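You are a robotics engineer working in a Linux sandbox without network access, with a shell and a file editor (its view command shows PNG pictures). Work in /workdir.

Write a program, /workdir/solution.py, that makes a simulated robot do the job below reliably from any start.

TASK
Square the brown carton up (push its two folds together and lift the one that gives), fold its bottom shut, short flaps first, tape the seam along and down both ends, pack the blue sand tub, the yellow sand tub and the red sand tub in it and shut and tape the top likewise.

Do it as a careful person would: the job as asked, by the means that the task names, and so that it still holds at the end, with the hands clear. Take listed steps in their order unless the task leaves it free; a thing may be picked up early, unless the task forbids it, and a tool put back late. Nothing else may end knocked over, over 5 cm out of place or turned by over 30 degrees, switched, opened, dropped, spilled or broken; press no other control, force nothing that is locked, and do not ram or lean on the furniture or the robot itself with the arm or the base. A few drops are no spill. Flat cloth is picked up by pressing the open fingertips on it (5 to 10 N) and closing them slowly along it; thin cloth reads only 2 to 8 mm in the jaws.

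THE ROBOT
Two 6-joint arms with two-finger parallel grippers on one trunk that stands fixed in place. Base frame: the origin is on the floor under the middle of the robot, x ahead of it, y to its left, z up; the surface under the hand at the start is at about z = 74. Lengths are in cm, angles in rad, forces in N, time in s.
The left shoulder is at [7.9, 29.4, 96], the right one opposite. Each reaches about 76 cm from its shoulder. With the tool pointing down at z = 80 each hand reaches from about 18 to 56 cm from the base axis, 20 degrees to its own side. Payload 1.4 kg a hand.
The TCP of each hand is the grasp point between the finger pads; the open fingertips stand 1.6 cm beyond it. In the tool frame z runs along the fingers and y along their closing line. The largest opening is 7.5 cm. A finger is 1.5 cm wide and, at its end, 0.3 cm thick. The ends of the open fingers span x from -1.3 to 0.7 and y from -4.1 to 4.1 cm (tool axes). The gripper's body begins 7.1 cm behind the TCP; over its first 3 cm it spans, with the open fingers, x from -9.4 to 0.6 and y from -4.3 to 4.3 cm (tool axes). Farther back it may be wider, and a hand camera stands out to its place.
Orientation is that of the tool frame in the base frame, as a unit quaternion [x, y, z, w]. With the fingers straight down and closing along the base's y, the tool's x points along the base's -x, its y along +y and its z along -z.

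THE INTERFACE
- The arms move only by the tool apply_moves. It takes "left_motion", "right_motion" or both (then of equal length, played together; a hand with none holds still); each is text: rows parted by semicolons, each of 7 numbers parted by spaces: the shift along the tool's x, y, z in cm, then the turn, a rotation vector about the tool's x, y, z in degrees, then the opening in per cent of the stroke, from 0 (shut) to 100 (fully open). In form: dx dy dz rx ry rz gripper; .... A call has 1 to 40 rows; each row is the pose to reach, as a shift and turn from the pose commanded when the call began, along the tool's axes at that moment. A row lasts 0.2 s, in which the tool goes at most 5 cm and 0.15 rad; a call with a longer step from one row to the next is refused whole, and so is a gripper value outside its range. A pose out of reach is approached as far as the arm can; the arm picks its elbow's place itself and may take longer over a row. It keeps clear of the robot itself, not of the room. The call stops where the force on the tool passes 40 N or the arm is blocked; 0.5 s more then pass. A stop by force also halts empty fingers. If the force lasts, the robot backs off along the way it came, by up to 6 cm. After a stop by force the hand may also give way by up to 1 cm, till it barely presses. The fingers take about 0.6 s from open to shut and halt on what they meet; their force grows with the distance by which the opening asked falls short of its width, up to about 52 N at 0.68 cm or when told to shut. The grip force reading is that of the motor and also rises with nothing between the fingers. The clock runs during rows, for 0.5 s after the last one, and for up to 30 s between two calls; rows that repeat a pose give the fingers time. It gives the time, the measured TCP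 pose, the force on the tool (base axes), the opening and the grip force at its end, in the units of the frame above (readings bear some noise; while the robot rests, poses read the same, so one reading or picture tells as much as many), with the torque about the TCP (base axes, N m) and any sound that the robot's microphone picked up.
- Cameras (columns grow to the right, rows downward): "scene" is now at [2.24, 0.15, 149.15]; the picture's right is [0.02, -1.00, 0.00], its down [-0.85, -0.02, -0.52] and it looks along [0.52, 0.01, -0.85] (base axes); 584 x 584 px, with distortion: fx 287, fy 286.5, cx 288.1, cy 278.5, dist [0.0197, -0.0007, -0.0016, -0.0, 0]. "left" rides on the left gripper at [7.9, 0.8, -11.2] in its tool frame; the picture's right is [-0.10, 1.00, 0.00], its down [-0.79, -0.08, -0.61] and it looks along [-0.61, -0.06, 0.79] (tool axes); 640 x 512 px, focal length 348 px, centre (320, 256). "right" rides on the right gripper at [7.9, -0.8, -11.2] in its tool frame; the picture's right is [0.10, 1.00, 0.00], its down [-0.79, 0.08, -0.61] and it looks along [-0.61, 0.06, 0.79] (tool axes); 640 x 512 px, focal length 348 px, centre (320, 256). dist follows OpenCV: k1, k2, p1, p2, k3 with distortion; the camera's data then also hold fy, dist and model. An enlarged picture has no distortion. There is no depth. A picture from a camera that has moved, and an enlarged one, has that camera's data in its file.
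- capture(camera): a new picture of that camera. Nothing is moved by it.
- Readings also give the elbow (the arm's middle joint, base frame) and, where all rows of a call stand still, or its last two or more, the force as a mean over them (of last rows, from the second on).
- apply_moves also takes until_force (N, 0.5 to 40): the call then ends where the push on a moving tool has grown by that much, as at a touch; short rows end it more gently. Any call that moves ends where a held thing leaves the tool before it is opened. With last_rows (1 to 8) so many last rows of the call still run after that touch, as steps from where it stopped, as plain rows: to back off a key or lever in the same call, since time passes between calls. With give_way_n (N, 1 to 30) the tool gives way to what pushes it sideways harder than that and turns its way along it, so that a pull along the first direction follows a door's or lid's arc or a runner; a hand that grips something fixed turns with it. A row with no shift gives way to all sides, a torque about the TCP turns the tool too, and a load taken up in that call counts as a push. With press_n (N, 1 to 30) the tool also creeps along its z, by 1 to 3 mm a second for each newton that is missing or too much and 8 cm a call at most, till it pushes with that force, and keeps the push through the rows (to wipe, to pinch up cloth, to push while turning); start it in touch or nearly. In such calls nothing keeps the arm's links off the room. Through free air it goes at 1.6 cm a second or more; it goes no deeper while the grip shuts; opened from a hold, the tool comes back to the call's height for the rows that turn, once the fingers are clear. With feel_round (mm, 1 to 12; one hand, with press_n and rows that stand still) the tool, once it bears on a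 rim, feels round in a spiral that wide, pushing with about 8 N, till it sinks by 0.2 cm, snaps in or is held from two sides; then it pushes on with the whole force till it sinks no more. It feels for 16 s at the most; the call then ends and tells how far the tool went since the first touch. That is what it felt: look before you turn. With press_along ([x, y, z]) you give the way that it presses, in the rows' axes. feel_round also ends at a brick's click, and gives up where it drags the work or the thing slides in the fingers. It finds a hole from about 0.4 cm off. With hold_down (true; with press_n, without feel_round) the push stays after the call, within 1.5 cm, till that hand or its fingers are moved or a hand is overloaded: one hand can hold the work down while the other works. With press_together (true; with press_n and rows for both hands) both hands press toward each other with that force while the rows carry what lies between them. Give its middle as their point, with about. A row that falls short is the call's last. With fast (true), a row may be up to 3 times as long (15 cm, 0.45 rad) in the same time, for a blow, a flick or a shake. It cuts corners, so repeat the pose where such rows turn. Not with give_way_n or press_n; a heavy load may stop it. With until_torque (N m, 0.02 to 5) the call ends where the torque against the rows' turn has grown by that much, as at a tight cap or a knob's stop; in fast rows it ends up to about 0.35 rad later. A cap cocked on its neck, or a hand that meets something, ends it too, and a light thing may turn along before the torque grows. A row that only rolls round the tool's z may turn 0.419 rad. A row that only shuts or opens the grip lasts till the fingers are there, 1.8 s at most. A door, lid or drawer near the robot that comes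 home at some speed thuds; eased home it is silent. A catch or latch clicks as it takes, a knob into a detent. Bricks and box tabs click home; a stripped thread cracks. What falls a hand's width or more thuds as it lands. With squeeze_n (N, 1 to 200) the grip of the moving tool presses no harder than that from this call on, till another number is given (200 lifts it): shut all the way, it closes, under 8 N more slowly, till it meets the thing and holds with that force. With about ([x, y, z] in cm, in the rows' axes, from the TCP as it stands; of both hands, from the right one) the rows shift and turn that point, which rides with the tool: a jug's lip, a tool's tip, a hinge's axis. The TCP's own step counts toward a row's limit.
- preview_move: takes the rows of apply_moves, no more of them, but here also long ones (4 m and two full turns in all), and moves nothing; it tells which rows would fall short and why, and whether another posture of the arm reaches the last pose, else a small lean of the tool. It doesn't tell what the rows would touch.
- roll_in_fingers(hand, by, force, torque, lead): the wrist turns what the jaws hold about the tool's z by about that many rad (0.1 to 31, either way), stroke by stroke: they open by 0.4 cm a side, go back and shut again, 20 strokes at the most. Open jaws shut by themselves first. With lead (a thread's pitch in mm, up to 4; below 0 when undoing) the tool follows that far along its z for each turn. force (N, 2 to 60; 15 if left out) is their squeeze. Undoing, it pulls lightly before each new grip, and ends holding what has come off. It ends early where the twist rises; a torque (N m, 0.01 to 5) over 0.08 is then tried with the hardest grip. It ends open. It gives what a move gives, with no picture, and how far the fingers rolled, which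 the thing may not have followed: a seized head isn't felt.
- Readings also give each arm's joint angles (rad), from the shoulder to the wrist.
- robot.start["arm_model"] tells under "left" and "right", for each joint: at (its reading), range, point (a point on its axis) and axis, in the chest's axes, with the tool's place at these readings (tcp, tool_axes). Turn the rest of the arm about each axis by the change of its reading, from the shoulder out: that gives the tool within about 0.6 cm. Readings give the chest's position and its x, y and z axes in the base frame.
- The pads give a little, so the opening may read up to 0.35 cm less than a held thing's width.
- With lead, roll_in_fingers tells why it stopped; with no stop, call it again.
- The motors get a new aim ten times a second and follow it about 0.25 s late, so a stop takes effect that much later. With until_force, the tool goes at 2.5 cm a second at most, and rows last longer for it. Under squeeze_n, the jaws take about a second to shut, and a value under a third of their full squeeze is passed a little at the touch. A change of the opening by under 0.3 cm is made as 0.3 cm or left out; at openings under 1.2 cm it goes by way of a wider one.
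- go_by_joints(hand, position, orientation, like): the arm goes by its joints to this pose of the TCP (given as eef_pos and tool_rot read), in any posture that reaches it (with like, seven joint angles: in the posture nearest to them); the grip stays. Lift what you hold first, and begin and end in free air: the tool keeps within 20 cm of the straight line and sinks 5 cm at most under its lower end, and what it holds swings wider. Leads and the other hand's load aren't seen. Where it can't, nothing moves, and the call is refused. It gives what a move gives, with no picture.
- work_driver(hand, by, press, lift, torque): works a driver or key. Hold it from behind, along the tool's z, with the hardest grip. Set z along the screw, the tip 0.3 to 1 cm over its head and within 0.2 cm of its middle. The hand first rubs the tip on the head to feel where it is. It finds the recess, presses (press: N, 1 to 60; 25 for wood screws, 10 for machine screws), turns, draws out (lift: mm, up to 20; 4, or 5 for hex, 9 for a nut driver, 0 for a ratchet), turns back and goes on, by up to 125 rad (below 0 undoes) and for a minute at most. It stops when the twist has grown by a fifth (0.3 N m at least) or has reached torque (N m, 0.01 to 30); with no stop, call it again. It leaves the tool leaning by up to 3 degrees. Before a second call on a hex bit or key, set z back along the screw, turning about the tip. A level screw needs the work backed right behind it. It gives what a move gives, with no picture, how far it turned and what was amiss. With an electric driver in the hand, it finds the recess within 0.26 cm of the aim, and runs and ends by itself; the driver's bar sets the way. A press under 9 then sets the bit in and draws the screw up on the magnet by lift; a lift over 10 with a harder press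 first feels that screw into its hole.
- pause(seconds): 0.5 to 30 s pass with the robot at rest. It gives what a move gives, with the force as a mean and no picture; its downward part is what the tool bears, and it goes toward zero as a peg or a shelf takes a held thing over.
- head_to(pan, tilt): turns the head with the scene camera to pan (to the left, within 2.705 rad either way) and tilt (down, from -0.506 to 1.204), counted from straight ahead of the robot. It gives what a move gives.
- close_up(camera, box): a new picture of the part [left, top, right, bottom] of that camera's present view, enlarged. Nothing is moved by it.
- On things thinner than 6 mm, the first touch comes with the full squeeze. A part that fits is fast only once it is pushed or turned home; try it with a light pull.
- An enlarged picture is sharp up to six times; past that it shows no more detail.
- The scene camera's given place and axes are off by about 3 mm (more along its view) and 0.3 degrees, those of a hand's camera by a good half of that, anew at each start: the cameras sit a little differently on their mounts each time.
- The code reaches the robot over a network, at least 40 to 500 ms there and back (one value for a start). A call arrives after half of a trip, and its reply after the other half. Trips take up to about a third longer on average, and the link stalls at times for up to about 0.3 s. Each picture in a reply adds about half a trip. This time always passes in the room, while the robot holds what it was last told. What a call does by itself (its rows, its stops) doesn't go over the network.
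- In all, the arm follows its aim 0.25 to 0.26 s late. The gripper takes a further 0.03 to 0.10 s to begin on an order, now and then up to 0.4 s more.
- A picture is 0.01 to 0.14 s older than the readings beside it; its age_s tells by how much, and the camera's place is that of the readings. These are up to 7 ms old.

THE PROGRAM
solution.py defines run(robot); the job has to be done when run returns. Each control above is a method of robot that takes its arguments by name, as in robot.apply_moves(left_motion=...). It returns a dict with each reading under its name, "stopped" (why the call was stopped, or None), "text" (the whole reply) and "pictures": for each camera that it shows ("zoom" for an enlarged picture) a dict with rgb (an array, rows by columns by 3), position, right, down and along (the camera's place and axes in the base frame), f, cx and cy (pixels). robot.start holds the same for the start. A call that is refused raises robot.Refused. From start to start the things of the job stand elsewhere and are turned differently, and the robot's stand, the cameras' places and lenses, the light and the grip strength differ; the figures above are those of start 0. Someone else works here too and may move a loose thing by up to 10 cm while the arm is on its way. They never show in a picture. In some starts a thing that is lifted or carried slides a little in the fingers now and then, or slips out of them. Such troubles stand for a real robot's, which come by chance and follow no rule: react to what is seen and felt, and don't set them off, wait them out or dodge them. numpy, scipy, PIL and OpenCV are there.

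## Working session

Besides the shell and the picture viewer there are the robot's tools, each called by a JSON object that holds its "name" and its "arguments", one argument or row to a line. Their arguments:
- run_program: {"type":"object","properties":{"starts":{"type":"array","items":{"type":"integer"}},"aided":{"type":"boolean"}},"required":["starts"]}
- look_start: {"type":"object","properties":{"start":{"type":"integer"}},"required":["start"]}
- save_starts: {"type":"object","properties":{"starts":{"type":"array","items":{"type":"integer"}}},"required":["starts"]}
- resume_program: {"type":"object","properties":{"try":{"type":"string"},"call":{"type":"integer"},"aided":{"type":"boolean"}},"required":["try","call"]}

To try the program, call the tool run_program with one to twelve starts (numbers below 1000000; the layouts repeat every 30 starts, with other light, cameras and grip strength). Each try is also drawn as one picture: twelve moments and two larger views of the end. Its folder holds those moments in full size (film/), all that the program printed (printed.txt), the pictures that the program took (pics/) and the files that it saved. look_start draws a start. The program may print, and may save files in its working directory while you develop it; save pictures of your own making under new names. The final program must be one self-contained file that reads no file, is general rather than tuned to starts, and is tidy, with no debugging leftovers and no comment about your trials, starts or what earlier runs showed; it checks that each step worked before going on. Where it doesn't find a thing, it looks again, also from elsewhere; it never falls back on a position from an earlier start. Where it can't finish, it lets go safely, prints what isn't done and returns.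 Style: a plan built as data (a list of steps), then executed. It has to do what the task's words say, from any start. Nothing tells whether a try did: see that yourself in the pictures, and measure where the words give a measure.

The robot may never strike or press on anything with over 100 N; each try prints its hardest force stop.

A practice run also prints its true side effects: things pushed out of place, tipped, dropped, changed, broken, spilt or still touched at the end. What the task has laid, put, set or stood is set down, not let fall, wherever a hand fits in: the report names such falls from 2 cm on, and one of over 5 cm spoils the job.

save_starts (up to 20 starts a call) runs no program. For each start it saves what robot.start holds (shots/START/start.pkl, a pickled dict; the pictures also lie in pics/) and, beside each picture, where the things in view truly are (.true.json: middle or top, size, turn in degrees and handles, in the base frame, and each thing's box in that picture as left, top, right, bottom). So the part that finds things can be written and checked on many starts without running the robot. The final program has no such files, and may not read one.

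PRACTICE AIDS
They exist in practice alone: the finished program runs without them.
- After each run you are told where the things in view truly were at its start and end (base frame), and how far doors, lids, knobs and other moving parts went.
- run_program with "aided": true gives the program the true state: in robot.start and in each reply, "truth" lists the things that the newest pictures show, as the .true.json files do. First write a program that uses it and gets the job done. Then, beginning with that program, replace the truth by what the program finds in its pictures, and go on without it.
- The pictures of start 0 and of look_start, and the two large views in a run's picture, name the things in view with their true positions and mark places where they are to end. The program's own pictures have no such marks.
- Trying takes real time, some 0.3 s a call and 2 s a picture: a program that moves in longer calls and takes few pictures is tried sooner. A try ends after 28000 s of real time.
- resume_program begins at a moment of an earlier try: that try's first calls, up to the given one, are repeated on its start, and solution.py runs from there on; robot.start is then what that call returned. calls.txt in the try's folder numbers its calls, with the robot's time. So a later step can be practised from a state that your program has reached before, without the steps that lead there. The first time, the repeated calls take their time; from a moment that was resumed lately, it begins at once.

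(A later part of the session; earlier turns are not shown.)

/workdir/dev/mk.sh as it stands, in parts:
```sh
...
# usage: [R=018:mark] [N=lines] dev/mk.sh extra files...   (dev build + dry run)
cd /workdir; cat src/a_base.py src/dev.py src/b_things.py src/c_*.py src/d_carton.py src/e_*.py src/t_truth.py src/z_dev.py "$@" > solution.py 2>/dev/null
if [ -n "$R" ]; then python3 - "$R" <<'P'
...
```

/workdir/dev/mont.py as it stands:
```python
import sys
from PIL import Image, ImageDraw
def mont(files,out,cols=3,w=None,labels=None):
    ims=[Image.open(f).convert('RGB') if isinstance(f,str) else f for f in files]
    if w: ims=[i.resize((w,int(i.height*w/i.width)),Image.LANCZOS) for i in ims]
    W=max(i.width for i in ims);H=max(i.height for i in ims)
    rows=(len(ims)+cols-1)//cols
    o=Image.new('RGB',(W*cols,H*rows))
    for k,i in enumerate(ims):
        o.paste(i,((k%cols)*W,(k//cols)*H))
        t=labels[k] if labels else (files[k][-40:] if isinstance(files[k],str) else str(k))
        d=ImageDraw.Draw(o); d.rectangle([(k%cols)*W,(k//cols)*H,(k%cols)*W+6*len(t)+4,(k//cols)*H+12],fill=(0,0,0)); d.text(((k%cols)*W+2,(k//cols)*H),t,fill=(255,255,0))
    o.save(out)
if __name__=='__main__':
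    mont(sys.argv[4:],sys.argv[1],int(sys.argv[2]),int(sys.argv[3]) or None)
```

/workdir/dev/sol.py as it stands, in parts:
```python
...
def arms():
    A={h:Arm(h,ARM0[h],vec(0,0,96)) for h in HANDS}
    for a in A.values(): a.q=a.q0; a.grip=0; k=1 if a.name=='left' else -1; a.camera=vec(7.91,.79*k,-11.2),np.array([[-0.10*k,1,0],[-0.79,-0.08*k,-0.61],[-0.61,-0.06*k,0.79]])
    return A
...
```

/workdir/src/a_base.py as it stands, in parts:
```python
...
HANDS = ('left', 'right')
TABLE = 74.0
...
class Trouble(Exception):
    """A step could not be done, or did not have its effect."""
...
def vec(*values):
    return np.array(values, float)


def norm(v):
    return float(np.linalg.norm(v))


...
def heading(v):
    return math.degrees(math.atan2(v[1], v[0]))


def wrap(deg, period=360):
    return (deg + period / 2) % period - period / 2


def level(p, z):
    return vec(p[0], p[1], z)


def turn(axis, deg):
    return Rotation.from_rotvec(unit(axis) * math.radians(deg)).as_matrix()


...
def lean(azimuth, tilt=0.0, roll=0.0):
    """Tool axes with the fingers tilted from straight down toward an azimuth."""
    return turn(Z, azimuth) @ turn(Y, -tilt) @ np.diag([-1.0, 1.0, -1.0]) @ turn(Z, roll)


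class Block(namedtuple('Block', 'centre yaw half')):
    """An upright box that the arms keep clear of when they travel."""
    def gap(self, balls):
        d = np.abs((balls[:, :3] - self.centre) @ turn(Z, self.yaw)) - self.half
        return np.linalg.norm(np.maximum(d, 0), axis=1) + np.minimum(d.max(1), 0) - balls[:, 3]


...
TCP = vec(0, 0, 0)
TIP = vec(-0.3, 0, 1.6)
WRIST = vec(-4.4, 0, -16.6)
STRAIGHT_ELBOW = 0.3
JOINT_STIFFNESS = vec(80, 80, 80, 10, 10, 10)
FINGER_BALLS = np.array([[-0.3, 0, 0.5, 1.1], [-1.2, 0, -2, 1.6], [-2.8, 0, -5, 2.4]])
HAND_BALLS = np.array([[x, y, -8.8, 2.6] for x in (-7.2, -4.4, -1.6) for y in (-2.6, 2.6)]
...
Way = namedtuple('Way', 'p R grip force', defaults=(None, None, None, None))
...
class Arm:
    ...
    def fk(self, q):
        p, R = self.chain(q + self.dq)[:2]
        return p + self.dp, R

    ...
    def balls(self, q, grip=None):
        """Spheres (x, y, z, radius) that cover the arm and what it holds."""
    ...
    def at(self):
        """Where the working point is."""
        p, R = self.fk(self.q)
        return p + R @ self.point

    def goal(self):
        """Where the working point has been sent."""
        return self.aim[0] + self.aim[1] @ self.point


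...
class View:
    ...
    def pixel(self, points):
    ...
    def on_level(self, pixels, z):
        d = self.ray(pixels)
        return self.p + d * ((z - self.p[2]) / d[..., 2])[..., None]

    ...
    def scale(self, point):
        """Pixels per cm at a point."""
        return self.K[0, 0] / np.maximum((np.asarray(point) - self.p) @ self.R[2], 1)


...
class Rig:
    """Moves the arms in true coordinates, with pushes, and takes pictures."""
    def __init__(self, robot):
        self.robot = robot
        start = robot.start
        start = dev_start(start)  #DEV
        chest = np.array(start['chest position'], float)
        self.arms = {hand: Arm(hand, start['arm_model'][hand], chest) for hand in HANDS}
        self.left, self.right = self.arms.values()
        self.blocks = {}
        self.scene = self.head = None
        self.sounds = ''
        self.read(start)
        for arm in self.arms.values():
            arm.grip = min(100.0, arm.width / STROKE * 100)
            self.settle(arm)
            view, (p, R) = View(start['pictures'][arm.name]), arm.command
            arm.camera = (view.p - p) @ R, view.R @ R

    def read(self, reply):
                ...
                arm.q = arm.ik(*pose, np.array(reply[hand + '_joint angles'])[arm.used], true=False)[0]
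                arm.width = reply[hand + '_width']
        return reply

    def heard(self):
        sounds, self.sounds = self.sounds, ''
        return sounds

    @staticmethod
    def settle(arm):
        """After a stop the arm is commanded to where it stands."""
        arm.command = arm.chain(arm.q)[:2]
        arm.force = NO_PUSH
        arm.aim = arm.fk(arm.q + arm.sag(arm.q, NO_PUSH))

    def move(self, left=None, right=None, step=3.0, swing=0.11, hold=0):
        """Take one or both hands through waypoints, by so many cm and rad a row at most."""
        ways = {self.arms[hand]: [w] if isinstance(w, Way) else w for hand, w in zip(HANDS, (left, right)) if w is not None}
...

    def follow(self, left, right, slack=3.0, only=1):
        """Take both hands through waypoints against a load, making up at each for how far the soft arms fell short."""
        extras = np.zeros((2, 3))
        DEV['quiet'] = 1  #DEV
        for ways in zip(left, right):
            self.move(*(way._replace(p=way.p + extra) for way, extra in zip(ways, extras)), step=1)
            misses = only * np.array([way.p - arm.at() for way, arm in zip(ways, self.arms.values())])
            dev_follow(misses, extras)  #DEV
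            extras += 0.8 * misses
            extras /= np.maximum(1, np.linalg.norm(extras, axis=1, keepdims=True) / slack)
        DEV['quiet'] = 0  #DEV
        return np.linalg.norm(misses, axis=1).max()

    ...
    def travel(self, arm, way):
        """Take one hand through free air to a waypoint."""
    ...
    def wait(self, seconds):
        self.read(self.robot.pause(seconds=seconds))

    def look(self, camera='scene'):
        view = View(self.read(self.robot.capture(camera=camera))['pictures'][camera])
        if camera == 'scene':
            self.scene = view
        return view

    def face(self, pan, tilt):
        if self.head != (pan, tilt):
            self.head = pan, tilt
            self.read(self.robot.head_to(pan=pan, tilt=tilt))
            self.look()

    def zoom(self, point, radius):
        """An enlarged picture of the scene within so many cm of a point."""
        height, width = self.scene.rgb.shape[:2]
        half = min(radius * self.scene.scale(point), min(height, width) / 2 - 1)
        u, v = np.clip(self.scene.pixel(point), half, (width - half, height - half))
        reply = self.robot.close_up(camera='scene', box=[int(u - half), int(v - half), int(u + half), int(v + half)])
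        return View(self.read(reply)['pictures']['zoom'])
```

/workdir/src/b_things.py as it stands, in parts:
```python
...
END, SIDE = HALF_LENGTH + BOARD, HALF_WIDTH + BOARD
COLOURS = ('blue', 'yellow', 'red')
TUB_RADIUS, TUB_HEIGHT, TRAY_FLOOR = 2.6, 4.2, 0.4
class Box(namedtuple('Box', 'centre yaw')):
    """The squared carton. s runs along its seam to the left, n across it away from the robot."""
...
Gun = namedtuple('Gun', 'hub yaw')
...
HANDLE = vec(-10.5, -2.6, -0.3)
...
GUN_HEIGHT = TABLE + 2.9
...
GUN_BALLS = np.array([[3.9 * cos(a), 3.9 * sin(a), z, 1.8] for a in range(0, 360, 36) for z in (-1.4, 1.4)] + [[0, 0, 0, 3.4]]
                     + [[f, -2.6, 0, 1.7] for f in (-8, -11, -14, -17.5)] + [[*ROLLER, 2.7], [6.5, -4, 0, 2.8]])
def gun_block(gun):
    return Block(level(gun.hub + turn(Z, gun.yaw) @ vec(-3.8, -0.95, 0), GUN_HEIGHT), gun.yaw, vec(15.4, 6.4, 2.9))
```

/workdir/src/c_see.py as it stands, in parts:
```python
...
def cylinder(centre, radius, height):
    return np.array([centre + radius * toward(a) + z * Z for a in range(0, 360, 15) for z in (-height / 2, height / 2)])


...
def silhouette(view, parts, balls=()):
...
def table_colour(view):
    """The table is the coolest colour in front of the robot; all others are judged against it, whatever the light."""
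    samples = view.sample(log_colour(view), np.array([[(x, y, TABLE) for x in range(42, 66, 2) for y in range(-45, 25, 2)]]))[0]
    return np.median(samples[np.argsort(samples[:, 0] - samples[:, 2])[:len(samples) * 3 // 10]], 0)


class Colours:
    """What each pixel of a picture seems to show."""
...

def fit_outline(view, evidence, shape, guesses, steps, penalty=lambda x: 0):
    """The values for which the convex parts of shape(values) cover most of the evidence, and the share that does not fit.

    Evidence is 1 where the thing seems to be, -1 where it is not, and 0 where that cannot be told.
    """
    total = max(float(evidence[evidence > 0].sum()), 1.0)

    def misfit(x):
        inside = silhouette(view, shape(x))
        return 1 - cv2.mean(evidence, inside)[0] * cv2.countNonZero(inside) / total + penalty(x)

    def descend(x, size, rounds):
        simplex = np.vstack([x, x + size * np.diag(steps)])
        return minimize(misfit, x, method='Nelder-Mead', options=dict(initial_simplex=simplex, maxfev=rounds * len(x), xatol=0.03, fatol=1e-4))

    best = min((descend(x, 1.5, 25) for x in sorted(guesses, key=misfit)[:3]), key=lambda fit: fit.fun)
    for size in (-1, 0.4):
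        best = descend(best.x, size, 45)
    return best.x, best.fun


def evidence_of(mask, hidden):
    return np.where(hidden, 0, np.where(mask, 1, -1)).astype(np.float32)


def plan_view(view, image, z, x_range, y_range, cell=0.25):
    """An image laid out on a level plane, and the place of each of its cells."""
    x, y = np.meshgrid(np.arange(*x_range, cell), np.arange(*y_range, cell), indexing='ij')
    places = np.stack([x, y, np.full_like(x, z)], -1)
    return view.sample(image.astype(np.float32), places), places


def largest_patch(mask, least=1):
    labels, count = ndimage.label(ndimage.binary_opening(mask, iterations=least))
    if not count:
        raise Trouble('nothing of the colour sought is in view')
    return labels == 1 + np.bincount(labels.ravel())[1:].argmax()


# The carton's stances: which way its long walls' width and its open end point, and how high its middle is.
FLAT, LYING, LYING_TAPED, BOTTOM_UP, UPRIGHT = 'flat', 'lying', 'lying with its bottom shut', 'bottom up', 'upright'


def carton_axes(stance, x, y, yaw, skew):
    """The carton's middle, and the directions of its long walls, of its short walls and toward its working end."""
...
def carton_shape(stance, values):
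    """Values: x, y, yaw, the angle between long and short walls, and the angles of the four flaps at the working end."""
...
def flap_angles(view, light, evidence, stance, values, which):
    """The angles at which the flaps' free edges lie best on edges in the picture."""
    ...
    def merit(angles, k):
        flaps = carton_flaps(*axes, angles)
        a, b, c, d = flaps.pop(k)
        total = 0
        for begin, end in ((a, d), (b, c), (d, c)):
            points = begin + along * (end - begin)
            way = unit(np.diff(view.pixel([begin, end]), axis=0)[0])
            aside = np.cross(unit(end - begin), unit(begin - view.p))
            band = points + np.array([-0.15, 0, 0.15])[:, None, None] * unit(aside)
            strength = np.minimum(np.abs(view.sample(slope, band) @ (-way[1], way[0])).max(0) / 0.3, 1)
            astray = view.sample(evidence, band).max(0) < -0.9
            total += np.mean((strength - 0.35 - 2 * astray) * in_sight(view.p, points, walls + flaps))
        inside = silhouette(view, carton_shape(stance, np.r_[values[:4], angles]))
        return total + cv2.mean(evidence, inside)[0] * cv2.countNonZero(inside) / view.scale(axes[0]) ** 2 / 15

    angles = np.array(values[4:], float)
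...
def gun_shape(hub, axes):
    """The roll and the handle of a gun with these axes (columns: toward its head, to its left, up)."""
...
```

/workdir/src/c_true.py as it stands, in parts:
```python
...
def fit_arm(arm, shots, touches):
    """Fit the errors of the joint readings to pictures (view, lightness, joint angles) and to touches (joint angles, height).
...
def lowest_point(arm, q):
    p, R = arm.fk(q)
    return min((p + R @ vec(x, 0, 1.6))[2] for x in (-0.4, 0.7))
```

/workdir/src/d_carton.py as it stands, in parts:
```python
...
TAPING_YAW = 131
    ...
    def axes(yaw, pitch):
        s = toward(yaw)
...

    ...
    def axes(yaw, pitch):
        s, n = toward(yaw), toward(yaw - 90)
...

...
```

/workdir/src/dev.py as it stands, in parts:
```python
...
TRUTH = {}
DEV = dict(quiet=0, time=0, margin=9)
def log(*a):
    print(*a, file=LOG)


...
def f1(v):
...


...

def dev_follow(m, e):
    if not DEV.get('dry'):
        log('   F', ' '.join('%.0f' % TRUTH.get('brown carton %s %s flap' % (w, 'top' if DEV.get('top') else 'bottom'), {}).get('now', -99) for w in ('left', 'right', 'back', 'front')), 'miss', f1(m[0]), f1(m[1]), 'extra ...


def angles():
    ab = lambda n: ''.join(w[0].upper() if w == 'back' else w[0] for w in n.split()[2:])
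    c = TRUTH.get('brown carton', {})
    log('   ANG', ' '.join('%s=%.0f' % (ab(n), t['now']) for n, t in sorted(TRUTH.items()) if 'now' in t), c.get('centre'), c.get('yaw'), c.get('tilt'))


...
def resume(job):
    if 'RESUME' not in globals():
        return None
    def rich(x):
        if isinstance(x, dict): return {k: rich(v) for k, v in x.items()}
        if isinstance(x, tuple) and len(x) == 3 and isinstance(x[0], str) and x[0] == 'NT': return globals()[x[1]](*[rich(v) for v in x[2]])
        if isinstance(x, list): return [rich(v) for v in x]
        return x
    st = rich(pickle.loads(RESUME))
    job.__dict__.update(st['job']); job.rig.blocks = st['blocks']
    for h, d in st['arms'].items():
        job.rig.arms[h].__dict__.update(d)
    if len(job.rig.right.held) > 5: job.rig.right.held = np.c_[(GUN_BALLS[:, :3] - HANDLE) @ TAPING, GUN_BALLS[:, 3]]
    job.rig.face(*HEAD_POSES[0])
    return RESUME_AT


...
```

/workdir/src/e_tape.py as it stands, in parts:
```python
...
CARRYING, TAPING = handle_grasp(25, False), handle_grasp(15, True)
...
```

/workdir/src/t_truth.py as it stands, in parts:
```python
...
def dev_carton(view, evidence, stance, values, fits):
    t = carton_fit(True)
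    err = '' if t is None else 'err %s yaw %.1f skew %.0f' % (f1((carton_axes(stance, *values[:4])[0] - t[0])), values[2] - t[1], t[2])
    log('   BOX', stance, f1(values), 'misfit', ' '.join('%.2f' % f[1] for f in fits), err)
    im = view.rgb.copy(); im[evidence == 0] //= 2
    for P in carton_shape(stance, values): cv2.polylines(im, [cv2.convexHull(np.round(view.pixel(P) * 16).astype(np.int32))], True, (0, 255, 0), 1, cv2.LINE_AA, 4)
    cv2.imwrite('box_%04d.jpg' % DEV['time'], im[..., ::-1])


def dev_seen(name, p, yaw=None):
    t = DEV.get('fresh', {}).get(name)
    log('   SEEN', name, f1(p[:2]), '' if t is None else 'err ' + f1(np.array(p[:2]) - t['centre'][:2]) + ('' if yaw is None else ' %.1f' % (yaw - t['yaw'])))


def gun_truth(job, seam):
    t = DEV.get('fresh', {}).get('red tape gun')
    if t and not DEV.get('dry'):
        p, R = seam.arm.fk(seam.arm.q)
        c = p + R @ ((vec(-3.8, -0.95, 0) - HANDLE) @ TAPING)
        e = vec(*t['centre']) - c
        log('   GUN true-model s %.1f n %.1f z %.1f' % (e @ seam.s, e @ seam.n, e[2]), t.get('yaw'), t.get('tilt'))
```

```bash
cd /workdir && P=runs/063_start28/pics; ./py dev/mont.py tmp/m.png 3 520 $P/177_zoom.png $P/189_zoom.png $P/207_zoom.png $P/426_zoom.png $P/438_zoom.png $P/484_zoom.png; sed -n 1,56p runs/063_start28/log.txt | cut -c1-170
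```

```text
== start
t359 r (59.6 -32.0 87.5) e(0.0 0.2 0.0) w2.2 
   GUN true-model s -0.7 n -0.0 z -0.1 115.0 91
t361 (-1.8 -5.5 0.0 2.5) -> s -0.31 z -5.56 n -0.20 
t363 (-0.3 -5.5 0.0 3.8) -> s -0.09 z -5.50 n 0.06 
t364 (-0.1 -2.0 0.0 3.8) -> s -0.10 z -2.12 n 0.05 rip
t365 (-0.1 -1.5 0.0 3.8) -> s -0.09 z -1.37 n -0.01 rip
t366 (-0.1 -1.1 0.0 3.8) -> s -0.07 z -0.89 n -0.01 rip
t367 (-0.1 -0.7 0.0 3.8) -> s -0.01 z -0.48 n 0.07 rip
t368 (-0.1 -0.3 0.0 3.8) -> s 0.62 z 0.31 n 0.17 riprip
t369 (-0.1 0.1 0.0 3.8) -> s 1.11 z 0.80 n 0.16 riprip
t371 (1.9 0.9 0.0 0.0 6.0) -> s 3.68 z 0.78 n -0.33 : ripriprip, rip
t373 (8.4 0.8 0.0 0.5 6.0) -> s 7.51 z 0.72 n 0.06 : riprip, riprip
   ANG Bbf=90 Btf=0 Bw=91 fbf=90 ftf=2 lbf=90 ltf=0 lw=89 rbf=90 rtf=-0 rw=89 [42.6, -25.8, 86.6] -45.0 90
MARK start 373.0
== anchor
t376 l (43.5 -15.7 95.3) e(0.2 -0.1 0.0) w0.0 
t378 l (47.9 -11.5 95.2) e(0.0 -0.1 0.4) w0.0 
t380 l (47.9 -11.5 91.7) e(0.2 -0.3 1.1) w0.0 
t382 l (48.0 -11.7 92.8) e(-0.2 0.0 -0.6) F(0.0 0.0 -12.0)lag(-1.9 2.7 -8.4) w0.0 
   ANG Bbf=90 Btf=0 Bw=91 fbf=90 ftf=2 lbf=90 ltf=0 lw=89 rbf=90 rtf=-0 rw=89 [42.6, -25.8, 86.6] -45.0 90
MARK anchor 382.0
== end
t384 (12.0 0.7 -18.3 0.3 6.0) -> s 11.67 z 0.49 n 0.01 : rip, ripriprip
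t385 (16.4 0.5 -36.7 0.3 6.0) -> s 16.29 z 0.25 n -0.08 ripriprip
t387 (20.8 0.2 -55.0 0.3 6.0) -> s 20.80 z 0.05 n -0.17 ripriprip
   ANG Bbf=90 Btf=0 Bw=91 fbf=90 ftf=2 lbf=90 ltf=0 lw=89 rbf=90 rtf=-0 rw=89 [42.6, -25.8, 86.6] -45.0 90
   GUN true-model s 0.0 n 0.1 z 0.7 -45.0 90
MARK anchor_edge 387.1
t389 (21.3 0.1 -55.0 0.0 4.5) -> s 21.06 z 0.07 n -0.24 ripriprip
t390 (21.8 0.1 -55.0 0.0 4.5) -> s 21.52 z 0.08 n -0.38 ripriprip
t391 (22.3 0.1 -55.0 0.0 4.5) -> s 21.90 z 0.08 n -0.37 ripriprip
t392 (22.8 0.1 -55.0 0.0 4.5) -> s 22.31 z 0.08 n -0.37 ripriprip
t393 (23.3 0.1 -55.0 0.0 4.5) -> s 24.08 z -1.50 n -0.33 ripriprip
t394 (24.1 -1.9 -55.0 -2.5 0.0) -> s 23.67 z -1.76 n -0.33 ripriprip
t395 (23.7 -1.9 -55.0 -3.8 0.0) -> s 23.57 z -1.82 n -0.27 ripriprip
t397 (23.6 -6.6 -55.0 -3.8) -> s 23.64 z -6.22 n 0.14 ripriprip
   ANG Bbf=90 Btf=0 Bw=91 fbf=90 ftf=1 lbf=90 ltf=0 lw=89 rbf=90 rtf=-0 rw=89 [42.6, -25.8, 86.6] -45.0 90
   GUN true-model s 0.4 n 0.3 z 0.4 -43.0 91
t399 (23.6 -6.6 -46.0 -3.8) -> s 23.74 z -6.51 n 0.20 
t400 (23.6 -6.6 -41.0 -3.8) -> s 23.44 z -6.44 n 0.22 snap
t401 (25.1 -6.6 -46.0) -> s 25.26 z -6.96 n -0.22 
t404 l (50.2 -9.6 95.8) e(0.0 -0.2 0.2) w0.0 
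t409 l (22.0 42.0 97.0) e(0.1 -0.2 -0.1) w0.0 
t412 (26.6 2.1 -46.0) -> s 26.62 z 2.10 n 0.15 
MARK end 411.8
== down
t421 r (55.3 -48.9 107.6) e(0.1 0.3 0.4) w2.2 
t424 r (48.0 -53.9 80.6) e(0.4 0.1 0.3) w2.2 
t425 r (48.0 -53.9 76.9) e(1.1 0.7 2.0) w2.2 
t426 r (48.0 -53.9 76.6) e(0.9 0.4 2.1) w2.2 
t428 r (48.0 -53.9 76.6) e(0.3 0.1 1.3) w5.3 
t429 r (46.8 -55.3 83.4) e(0.0 0.2 -0.2) w5.3 
t434 r (20.0 -50.0 97.0) e(0.1 -0.3 -0.0) w5.3 
MARK down 434.0
== back
```

View /workdir/tmp/m.png

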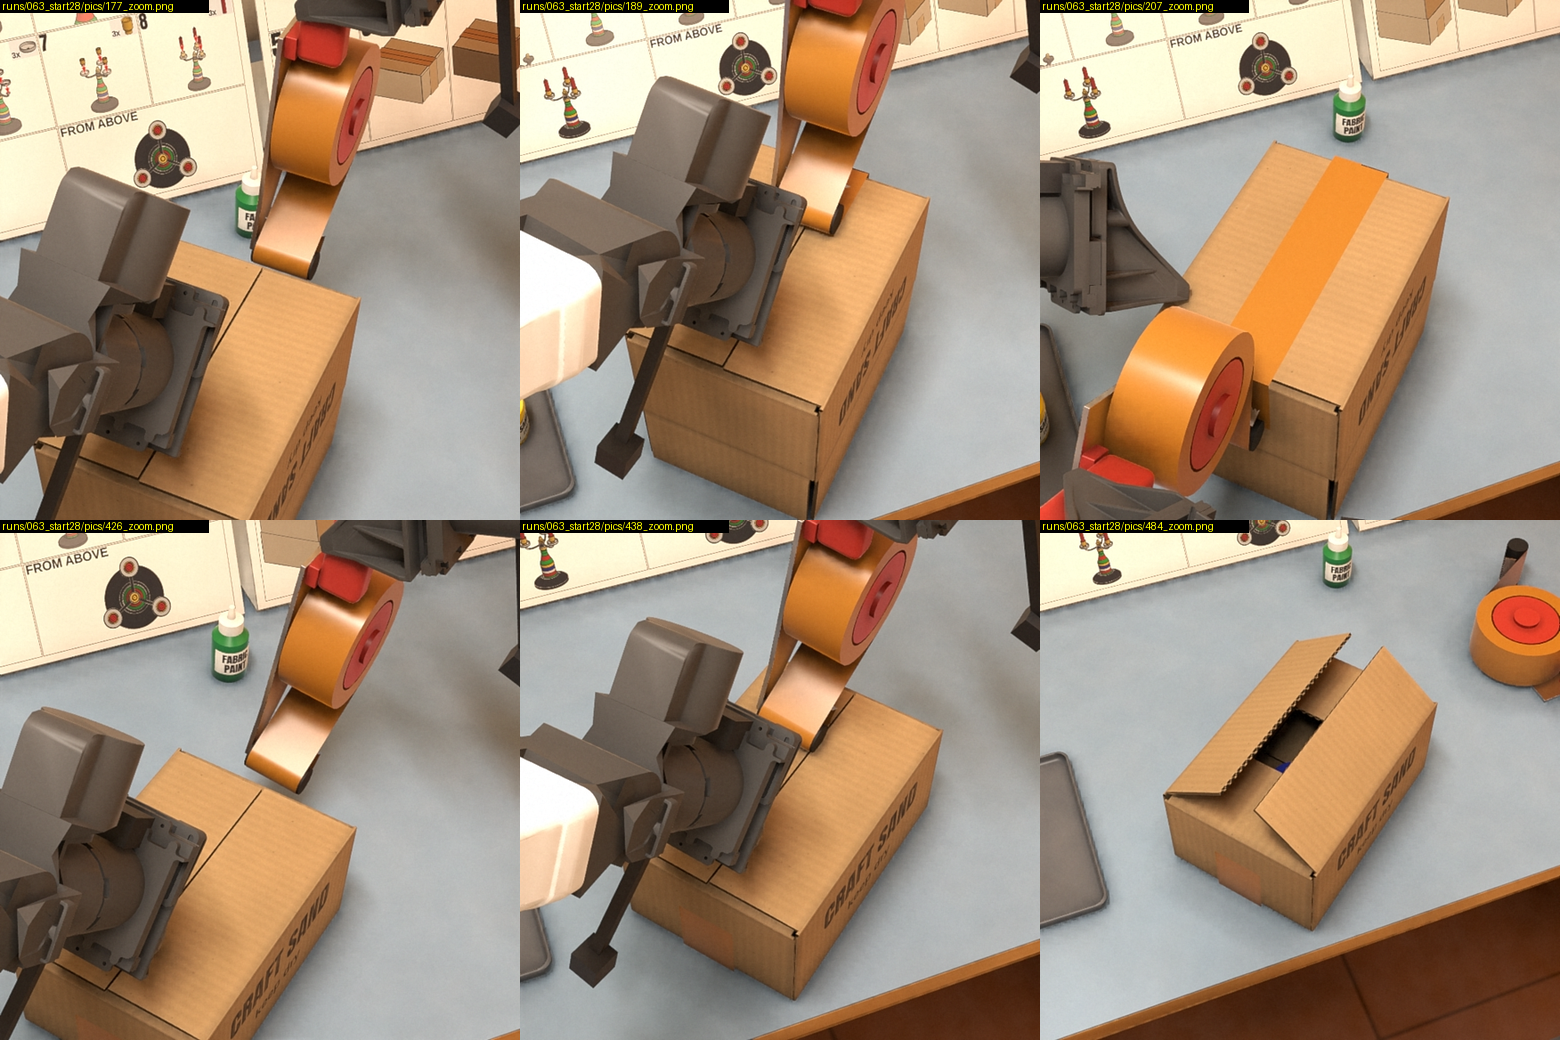

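```bash
cd /workdir && cp -r src src_066
python3 - <<'E'
import re
def sub(f,a,b,n=1):
    s=open(f).read(); assert s.count(a)>=1,(f,a); open(f,'w').write(s.replace(a,b) if n==0 else s.replace(a,b,n))
f='src/a_base.py'
s=open(f).read()
i=s.index("    def follow(self"); j=s.index("    @staticmethod\n    def row_count")
s=s[:i]+'''    def follow(self, only=1, **ways):
        """Take hands through waypoints, making up at each for how far the soft arms fell short (only along some axes)."""
        extras = {hand: np.zeros(3) for hand in ways}
        DEV['quiet'] = 1  #DEV
        for row in zip(*ways.values()):
            self.move(step=1, **{hand: way._replace(p=way.p + extras[hand]) for hand, way in zip(ways, row)})
            dev_follow(self, ways, row, extras)  #DEV
            for hand, way in zip(ways, row):
                extra = extras[hand] + 0.8 * only * (way.p - self.arms[hand].at())
                extras[hand] = extra / max(1, norm(extra) / 3)
        DEV['quiet'] = 0  #DEV

    def feel(self, arm, place):
        """Lower a hand onto what lies at about this place, and return the height at which it bears."""
        for depth in np.arange(1, 7, 0.7):
            self.move(**{arm.name: Way(place - depth * Z)}, step=1)
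            if (arm.at() - arm.goal())[2] > 1.5:
                return arm.at()[2] + YIELD
        raise Trouble('there is nothing under the %s hand' % arm.name)

'''+s[j:]
open(f,'w').write(s)
sub(f,"STRAIGHT_ELBOW = 0.3\n","STRAIGHT_ELBOW = 0.3\nYIELD = 0.15\n")
sub(f,"""        if camera == 'scene':
            self.scene = view
        return view""","""        if camera == 'scene':
            self.scene = view
        else:
            arm = self.arms[camera]
            p, R = arm.fk(arm.q)
            view.p, view.R = p + R @ arm.camera[0], arm.camera[1] @ R.T
        return view""")
sub(f,"arm.camera = (view.p - p) @ R, view.R @ R","arm.camera = (view.p - p) @ R, view.R @ R")
f='src/dev.py'
s=open(f).read()
i=s.index("def dev_follow"); j=s.index("def angles")
s=s[:i]+'''def dev_follow(rig, ways, row, extras):
    if not DEV.get('dry'):
        log('   F', *['%s miss %s extra %s' % (h[0], f1(w.p - rig.arms[h].at()), f1(extras[h])) for h, w in zip(ways, row)])


'''+s[j:]
s=s.replace("    if len(job.rig.right.held) > 5: job.rig.right.held = np.c_[(GUN_BALLS[:, :3] - HANDLE) @ TAPING, GUN_BALLS[:, 3]]\n","")
s=s.replace("def angles():\n","def angles():\n    if not TRUTH: return\n")
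open(f,'w').write(s)
E
cat > src/c_work.py <<'E'


# ---------------------------------------------------------------- finding the things

PARKING = dict(left=Way(vec(22, 42, 97), lean(35, 20)), right=Way(vec(20, -50, 97), lean(-45, 10)))
HEAD_POSES = ((-0.35, 0.95), (-0.65, 0.85), (0.0, 0.85))
BOARDS_BEHIND = 41


class Job:
    """What is known of the things, and the places chosen for the work."""

    def __init__(self, robot):
        self.rig = Rig(robot)
        self.table = self.edge = self.right_end = None
        self.stance, self.carton, self.box = FLAT, np.zeros(8), None
        self.gun = self.gun_home = self.gun_rest = self.grasp = None
        self.flat = self.bench = self.taping = None
        self.tub_in_hand = {}

    @property
    def flaps(self):
        return self.carton[4:]

    def expect(self, stance=None, box=None, flaps=None):
        """Note how the carton now stands, so that it is looked for there and the arms keep clear of it."""
        self.stance = stance or self.stance
        if box:
            self.carton[:4] = *box.centre[:2], box.yaw, SKEWS[self.stance]
        if flaps is not None:
            self.flaps[:] = flaps
        x, y, yaw, skew = self.carton[:4]
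        self.box = Box(vec(x, y, TABLE) if self.stance == FLAT else carton_axes(self.stance, x, y, yaw, skew)[0], yaw)
        corners = np.vstack(carton_shape(self.stance, self.carton)) @ turn(Z, yaw)
        low, high = corners.min(0), corners.max(0)
        self.rig.blocks['carton'] = Block(turn(Z, yaw) @ (low + high) / 2, yaw, (high - low) / 2)


def park(job, *hands):
    """Take the hands out of the scene camera's view of the work."""
    for hand in hands or HANDS:
        arm = job.rig.arms[hand]
        arm.point = TIP
        if norm(arm.goal() - PARKING[hand].p) > 1:
            job.rig.travel(arm, PARKING[hand])


def glance(job, point=None, radius=None):
    """A picture of the scene or of a part of it, its colours, and the pixels that the arms hide."""
    view = job.rig.look() if point is None else job.rig.zoom(point, radius)
    hidden = silhouette(view, [], [arm.balls(arm.q) + (0, 0, 0, 0.8) for arm in job.rig.arms.values()]) > 0
    return view, Colours(view, job.table), hidden


def search(job, find):
    """Find a thing; where that fails, look again with the head turned elsewhere."""
    try:
        for pose in HEAD_POSES:
            job.rig.face(*pose)
            try:
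                return find()
            except Trouble as trouble:
                log('   SEARCH', pose, trouble)  #DEV
                failure = trouble
        raise failure
    finally:
        job.rig.face(*HEAD_POSES[0])


def table_patch(job, view, mask, z, least):
    """The places of the largest patch of a colour on the table."""
    image, places = plan_view(view, mask, z, (job.edge + 0.5, job.edge + BOARDS_BEHIND), (job.right_end + 6, 40))
    return places[largest_patch(ndimage.binary_fill_holes(image > 0.5), least)]


def see_table(job):
    job.table = table_colour(job.rig.look())
    view, colours, _ = glance(job)
    image, places = plan_view(view, colours.table, TABLE, (20, 75), (-100, 40), 0.5)
    top = largest_patch(image > 0.5, 2)
    job.edge = np.percentile(places[top.argmax(0), 0, 0][top.any(0) & (places[0, :, 1] > -60)], 30) + 1.2
    job.right_end = places[top][:, 1].min()
    job.rig.blocks['table'] = Block(vec(job.edge + 50, 0, TABLE - 10), 0, vec(50, 120, 10))
    job.rig.blocks['boards'] = Block(vec(job.edge + BOARDS_BEHIND + 17, 0, TABLE), 0, vec(20, 120, 60))


def see_tray(job):
    view, colours, hidden = glance(job)
    middle, size, yaw = cv2.minAreaRect(table_patch(job, view, colours.dark & ~hidden, TABLE + 0.8, 3)[:, :2].astype(np.float32))
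    if not 15 < min(size) <= max(size) < 24:
        raise Trouble('the tray is not found')
    job.rig.blocks['tray'] = Block(level(middle, TABLE), yaw, vec(size[0] / 2 - 0.3, size[1] / 2 - 0.3, 1.2))
    dev_seen('order tray', middle)  #DEV


def tub_block(lid):
    return Block(lid - TUB_HEIGHT / 2 * Z, 0, vec(2.4, 2.4, TUB_HEIGHT / 2))


def on_tray(job, place, margin=0.0):
    tray = job.rig.blocks['tray']
    return bool((np.abs((place - tray.centre) @ turn(Z, tray.yaw)) < tray.half - margin)[:2].all())


def find_lid(view, mask, z, x_range, y_range):
    """The middle of the patch that is most like a tub's lid, or None."""
    image, places = plan_view(view, mask, z - 0.4, x_range, y_range)
    radius = np.hypot(*np.mgrid[-16:17, -16:17]) / 4
    disc, ring = radius < 2.4, (radius > 3.2) & (radius < 4)
    likeness = cv2.filter2D(image, -1, disc / disc.sum() - ring / ring.sum(), borderType=cv2.BORDER_CONSTANT)
    best = places[np.unravel_index(likeness.argmax(), likeness.shape)]
    if likeness.max() > 0.6:
        return level(places[(image > 0.5) & (np.linalg.norm(places - best, axis=2) < 3.6)].mean(0), z)


def gun_outline(job, view):
    """The pixels that the tape gun covers where it was last seen lying."""
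    if 'gun' not in job.rig.blocks:
        return np.zeros(view.rgb.shape[:2], bool)
    return silhouette(view, [], [np.c_[job.gun.hub + GUN_BALLS[:, :3] @ turn(Z, job.gun.yaw).T, GUN_BALLS[:, 3] + 0.5]]) > 0


def see_tub(job, colour):
    """The middle of the top of a tub's lid."""
    def find():
        view, colours, _ = glance(job)
        mask = getattr(colours, colour) & ~gun_outline(job, view)
        for z in (TABLE + TUB_HEIGHT + TRAY_FLOOR, TABLE + TUB_HEIGHT):
            lid = find_lid(view, mask, z, (job.edge - 3, job.edge + BOARDS_BEHIND - 3), (job.right_end + 15, 45))
            if lid is None:
                raise Trouble('the %s tub is not found' % colour)
            if on_tray(job, lid):
                break
        return lid

    lid = search(job, find)
    job.rig.blocks[colour] = tub_block(lid)
    dev_seen(colour + ' sand tub', lid)  #DEV
    return lid


def fit_gun(view, colours, hidden, guesses):
    mask = colours.orange | colours.red
    near = silhouette(view, [cylinder(guesses[0].hub, 22, 4)]) > 0
    evidence = evidence_of(mask, hidden | ~near | colours.brown & ~mask)
    (x, y, yaw), misfit = fit_outline(view, evidence, lambda v: gun_shape(level(v, GUN_HEIGHT), turn(Z, v[2])),
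                                      [vec(*gun.hub[:2], gun.yaw) for gun in guesses], (0.7, 0.7, 5))
    log('   GUN %.1f %.1f yaw %.1f misfit %.2f' % (x, y, yaw, misfit))  #DEV
    dev_overlay('gun', view, evidence, gun_shape(vec(x, y, GUN_HEIGHT), turn(Z, yaw)))  #DEV
    if misfit > 0.45:
        raise Trouble('the tape gun is not found')
    return Gun(vec(x, y, GUN_HEIGHT), wrap(yaw))


def see_gun(job):
    def look(*where):
        view, colours, hidden = glance(job, *where)
        return view, colours, hidden | (silhouette(view, carton_shape(job.stance, job.carton) if job.box else []) > 0)

    def find():
        view, colours, hidden = look()
        hub = level(table_patch(job, view, (colours.orange | colours.red) & ~hidden, TABLE + 4, 12).mean(0), GUN_HEIGHT)
        return fit_gun(*look(hub - 5 * X, 24), [Gun(hub, yaw) for yaw in range(-180, 180, 15)])

    job.gun = search(job, find)
    job.rig.blocks['gun'] = gun_block(job.gun)
    dev_seen('red tape gun', job.rig.blocks['gun'].centre, job.gun.yaw)  #DEV
    return job.gun


def carton_evidence(job, view, colours, hidden):
    """Tape, the table's wooden edge and the pictures on the boards are brown too, so they count for little."""
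    evidence = evidence_of(colours.brown, hidden | gun_outline(job, view) | colours.red | colours.yellow | colours.blue)
    top = np.array([(x, y, TABLE) for x in (job.edge + 0.5, job.edge + BOARDS_BEHIND) for y in np.linspace(job.right_end + 10, 40, 20)])
    evidence[(evidence > 0) & (colours.orange | (silhouette(view, [top]) == 0))] = 0.02
    return evidence


def fit_carton(job, view, evidence, stance, guesses):
    return fit_outline(view, evidence, partial(carton_shape, stance), guesses, (1, 1, 4, 4, 10, 10, 10, 10),
                       lambda v: ((v[3] - SKEWS[stance]) / 200) ** 2 + 1e-4 * np.abs(v[4:] - job.flaps).sum())


def carton_guesses(job, view, evidence, stance):
    spot = np.argwhere(largest_patch(evidence > 0.5, 3)).mean(0)[::-1]
    guesses = [np.r_[job.carton[:3], SKEWS[stance], job.flaps]] if job.box else []
    for yaw in range(45, 180, 15):
        guess = np.r_[0, 0, yaw, SKEWS[stance], job.flaps]
        offset = np.vstack(carton_shape(stance, guess)).mean(0)
        guess[:2] = (view.on_level(spot, offset[2]) - offset)[:2]
        guesses.append(guess)
    return guesses


def see_box(job, stances=(), scan=()):
    """Find the carton in one of these stances, and measure the flaps named in scan."""
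    def find():
        view, colours, hidden = glance(job)
        brown = carton_evidence(job, view, colours, hidden) > 0.5
        view, colours, hidden = glance(job, table_patch(job, view, brown, TABLE + 6 * (job.stance != FLAT), 6).mean(0), 26)
        evidence = carton_evidence(job, view, colours, hidden)
        fits = {stance: fit_carton(job, view, evidence, stance, carton_guesses(job, view, evidence, stance))
                for stance in stances or [job.stance]}
        stance = min(fits, key=lambda stance: fits[stance][1])
        values = np.r_[fits[stance][0][:4], job.flaps]
        if scan:
            values[4:] = flap_angles(view, colours.light, evidence, stance, values, scan)
        dev_carton(view, evidence, stance, values, fits.values())  #DEV
        if fits[stance][1] > 0.22:
            raise Trouble('the carton is not found')
        return stance, values

    job.stance, job.carton = search(job, find)
    job.expect()
    return job.box


def confirm_box(job):
    """With the hands about to touch it, make sure that the carton is still where it was seen."""
    view, colours, hidden = glance(job, job.rig.blocks['carton'].centre, 26)
    evidence = carton_evidence(job, view, colours, hidden)
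    values, misfit = fit_carton(job, view, evidence, job.stance, [job.carton])
    gain = outline_misfit(view, evidence, carton_shape(job.stance, np.r_[job.carton[:4], values[4:]])) - misfit
    log('   CONFIRM', f1(values[:4] - job.carton[:4]), 'misfit %.2f gain %.2f' % (misfit, gain))  #DEV
    if gain > 0.06 and (norm(values[:2] - job.carton[:2]) > 1.3 or abs(values[2] - job.carton[2]) > 7):
        raise Trouble('the carton has been moved')


def free_spot(job, x, y, yaw, length, width):
    """The place nearest to (x, y), to the right of the tray, where an outline of these half sizes is clear of it."""
    outline = [(a, b, 0) for a in np.linspace(-length, length, 13) for b in np.linspace(-width, width, 13)] @ turn(Z, yaw).T
    while job.rig.blocks['tray'].gap(np.c_[outline + (x, y, TABLE), np.zeros(len(outline))]).min() < 1.2:
        y -= 0.25
    return vec(x, y, TABLE)


def survey(job):
    """Find everything, and choose the places to work at."""
    job.rig.blocks['things'] = Block(vec(75, 0, TABLE), 0, vec(47, 120, 8))
    park(job)
    search(job, partial(see_table, job))
    search(job, partial(see_tray, job))
    job.gun_home = see_gun(job)
    for colour in COLOURS:
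        see_tub(job, colour)
    see_box(job)
    del job.rig.blocks['things']
    home = job.gun_home.hub
    y = max(-20.5, home[1] + 27.5)
    job.flat = Box(free_spot(job, max(52, job.edge + 17), max(-19, home[1] + 35), 90, 11.4, 12.6), 90)
    job.bench = Box(free_spot(job, max(46, job.edge + 10), y, 90, END, SIDE + 1.5), 90)
    job.taping = Box(free_spot(job, max(48, job.edge + 11), y, TAPING_YAW, END, SIDE), TAPING_YAW)
    job.gun_rest = Gun(vec(max(53, job.edge + 14), job.taping.centre[1] - 24, GUN_HEIGHT), 52)
    log('SPOTS', job.edge, job.right_end, f1(job.flat.centre), f1(job.bench.centre), f1(job.taping.centre))  #DEV


# Poses (x, y, z, azimuth, tilt, roll) in which the scene camera sees a hand's landmarks against the table.
SHOWING = dict(left=[(39, -24, 97, -20, 70, 85), (40, -25, 100, -95, 75, 0), (37, -19, 100, -90, 50, -85), (38, -21, 99, -80, 60, -100),
                     (52, -23, 91, -70, 75, -75), (54, -23, 90, -60, 75, -100), (49, -8, 99, -20, 70, -60), (51, -19, 87, 10, 70, -40)],
               right=[(48, -12, 91, 95, 60, 0), (43, -11, 96, 75, 75, -5), (44, -11, 90, 30, 70, -75), (44, -11, 97, 75, 75, 75),
                      (55, -14, 89, 85, 70, 105), (52, -21, 89, 75, 20, 65), (38, -13, 99, 15, 15, -15), (37, -31, 95, -45, 60, 55)])
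TOUCHING = dict(left=((58, -70), (47, 0)), right=((47, 0), (20, 0)))


def on_flat(job, flat, hand):
    """A place on top of the flat carton, well inside the table's edge, for this hand's fingertips."""
    along, height = dict(left=(7, 0.87), right=(-14, 1.25))[hand]
    place = flat.centre + along * flat.s + height * Z
    return place + np.clip(job.edge + 5 - place[0], -2, 4) * flat.n


def calibrate(job, hand):
    """The readings are off by centimetres, so show the hand to the scene camera and touch the flat carton with it."""
    rig, arm = job.rig, job.rig.arms[hand]
    shots, touches = [], []
    arm.point = TCP
    for x, y, z, *angles in SHOWING[hand]:
        rig.travel(arm, Way(vec(x, y, z), lean(*angles), 100))
        rig.wait(0.5)
        p, R = arm.fk(arm.q)
        view, colours, _ = glance(job, p + R @ vec(2, 0, -5), 15)
        shots.append((view, colours.light, arm.q))
    fit_arm(arm, shots, touches)
    rig.settle(arm)
    park(job, hand)
    place = on_flat(job, see_box(job), hand)
    for tilt, roll in TOUCHING[hand]:
        rig.travel(arm, Way(place + 4 * Z, lean(heading(place - arm.points[0]), tilt, roll), 0))
        confirm_box(job)
        rig.feel(arm, place + Z)
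        touches.append((arm.q, place[2] - YIELD))
        rig.move(**{hand: Way(level(arm.at(), place[2] + 4))})
    pickle.dump(([(v.__dict__, l, q) for v, l, q in shots], touches, arm.camera), open('cal_%s.pkl' % hand, 'wb'))  #DEV
    if fit_arm(arm, shots, touches) < 6:
        raise Trouble('the %s hand is not seen well enough' % hand)
    rig.settle(arm)
    park(job, hand)
E
python3 - <<'E'
def sub(f,a,b,n=1):
    s=open(f).read(); assert s.count(a)>=1,(f,a); open(f,'w').write(s.replace(a,b) if n==0 else s.replace(a,b,n))
f='/workdir/src/c_see.py'
sub(f,'''def fit_outline(view, evidence, shape, guesses, steps, penalty=lambda x: 0):
    """The values for which the convex parts of shape(values) cover most of the evidence, and the share that does not fit.

    Evidence is 1 where the thing seems to be, -1 where it is not, and 0 where that cannot be told.
    """
    total = max(float(evidence[evidence > 0].sum()), 1.0)

    def misfit(x):
        inside = silhouette(view, shape(x))
        return 1 - cv2.mean(evidence, inside)[0] * cv2.countNonZero(inside) / total + penalty(x)
''','''def evidence_within(view, evidence, parts):
    """Evidence is 1 where a thing seems to be, -1 where it is not, and 0 where that cannot be told."""
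    inside = silhouette(view, parts)
    return cv2.mean(evidence, inside)[0] * cv2.countNonZero(inside)


def outline_misfit(view, evidence, parts):
    return 1 - evidence_within(view, evidence, parts) / (np.maximum(evidence, 0).sum() + 1)


def fit_outline(view, evidence, shape, guesses, steps, penalty=lambda x: 0):
    """The values for which the convex parts of shape(values) cover most of the evidence, and the share that does not fit."""
    total = np.maximum(evidence, 0).sum() + 1

    def misfit(x):
        return 1 - evidence_within(view, evidence, shape(x)) / total + penalty(x)
''')
sub(f,'''        inside = silhouette(view, carton_shape(stance, np.r_[values[:4], angles]))
        return total + cv2.mean(evidence, inside)[0] * cv2.countNonZero(inside) / view.scale(axes[0]) ** 2 / 15
''','''        return total + evidence_within(view, evidence, carton_shape(stance, np.r_[values[:4], angles])) / view.scale(axes[0]) ** 2 / 15
''')
sub(f,"""'bottom up', 'upright'
""","""'bottom up', 'upright'
SKEWS = {FLAT: 2, LYING: 90, LYING_TAPED: 90, BOTTOM_UP: 90, UPRIGHT: 90}
NEAR, FAR, LEFT, RIGHT = range(4)
""")
sub('/workdir/src/c_true.py',"return min((p + R @ vec(x, 0, 1.6))[2] for x in (-0.4, 0.7))","return min((p + R @ vec(x, y, 1.6))[2] for x in (-0.4, 0.7) for y in (-0.25, 0.25))")
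f='/workdir/src/t_truth.py'
s=open(f).read()
i=s.index("    im = view.rgb.copy()"); j=s.index("def dev_seen")
s=s[:i]+'''    dev_overlay('box', view, evidence, carton_shape(stance, values))
    angles()


def dev_overlay(name, view, evidence, parts):
    im = view.rgb.copy(); im[evidence == 0] //= 2
    for P in parts: cv2.polylines(im, [cv2.convexHull(np.round(view.pixel(P) * 16).astype(np.int32))], True, (0, 255, 0), 1, cv2.LINE_AA, 4)
    cv2.imwrite('%s_%04d.jpg' % (name, DEV['time']), im[..., ::-1])


'''+s[j:]
s=s.replace("((vec(-3.8, -0.95, 0) - HANDLE) @ TAPING)","((vec(-3.8, -0.95, 0) - job.grasp.place) @ job.grasp.axes)")
open(f,'w').write(s)
E
```

```text
(no output)
```

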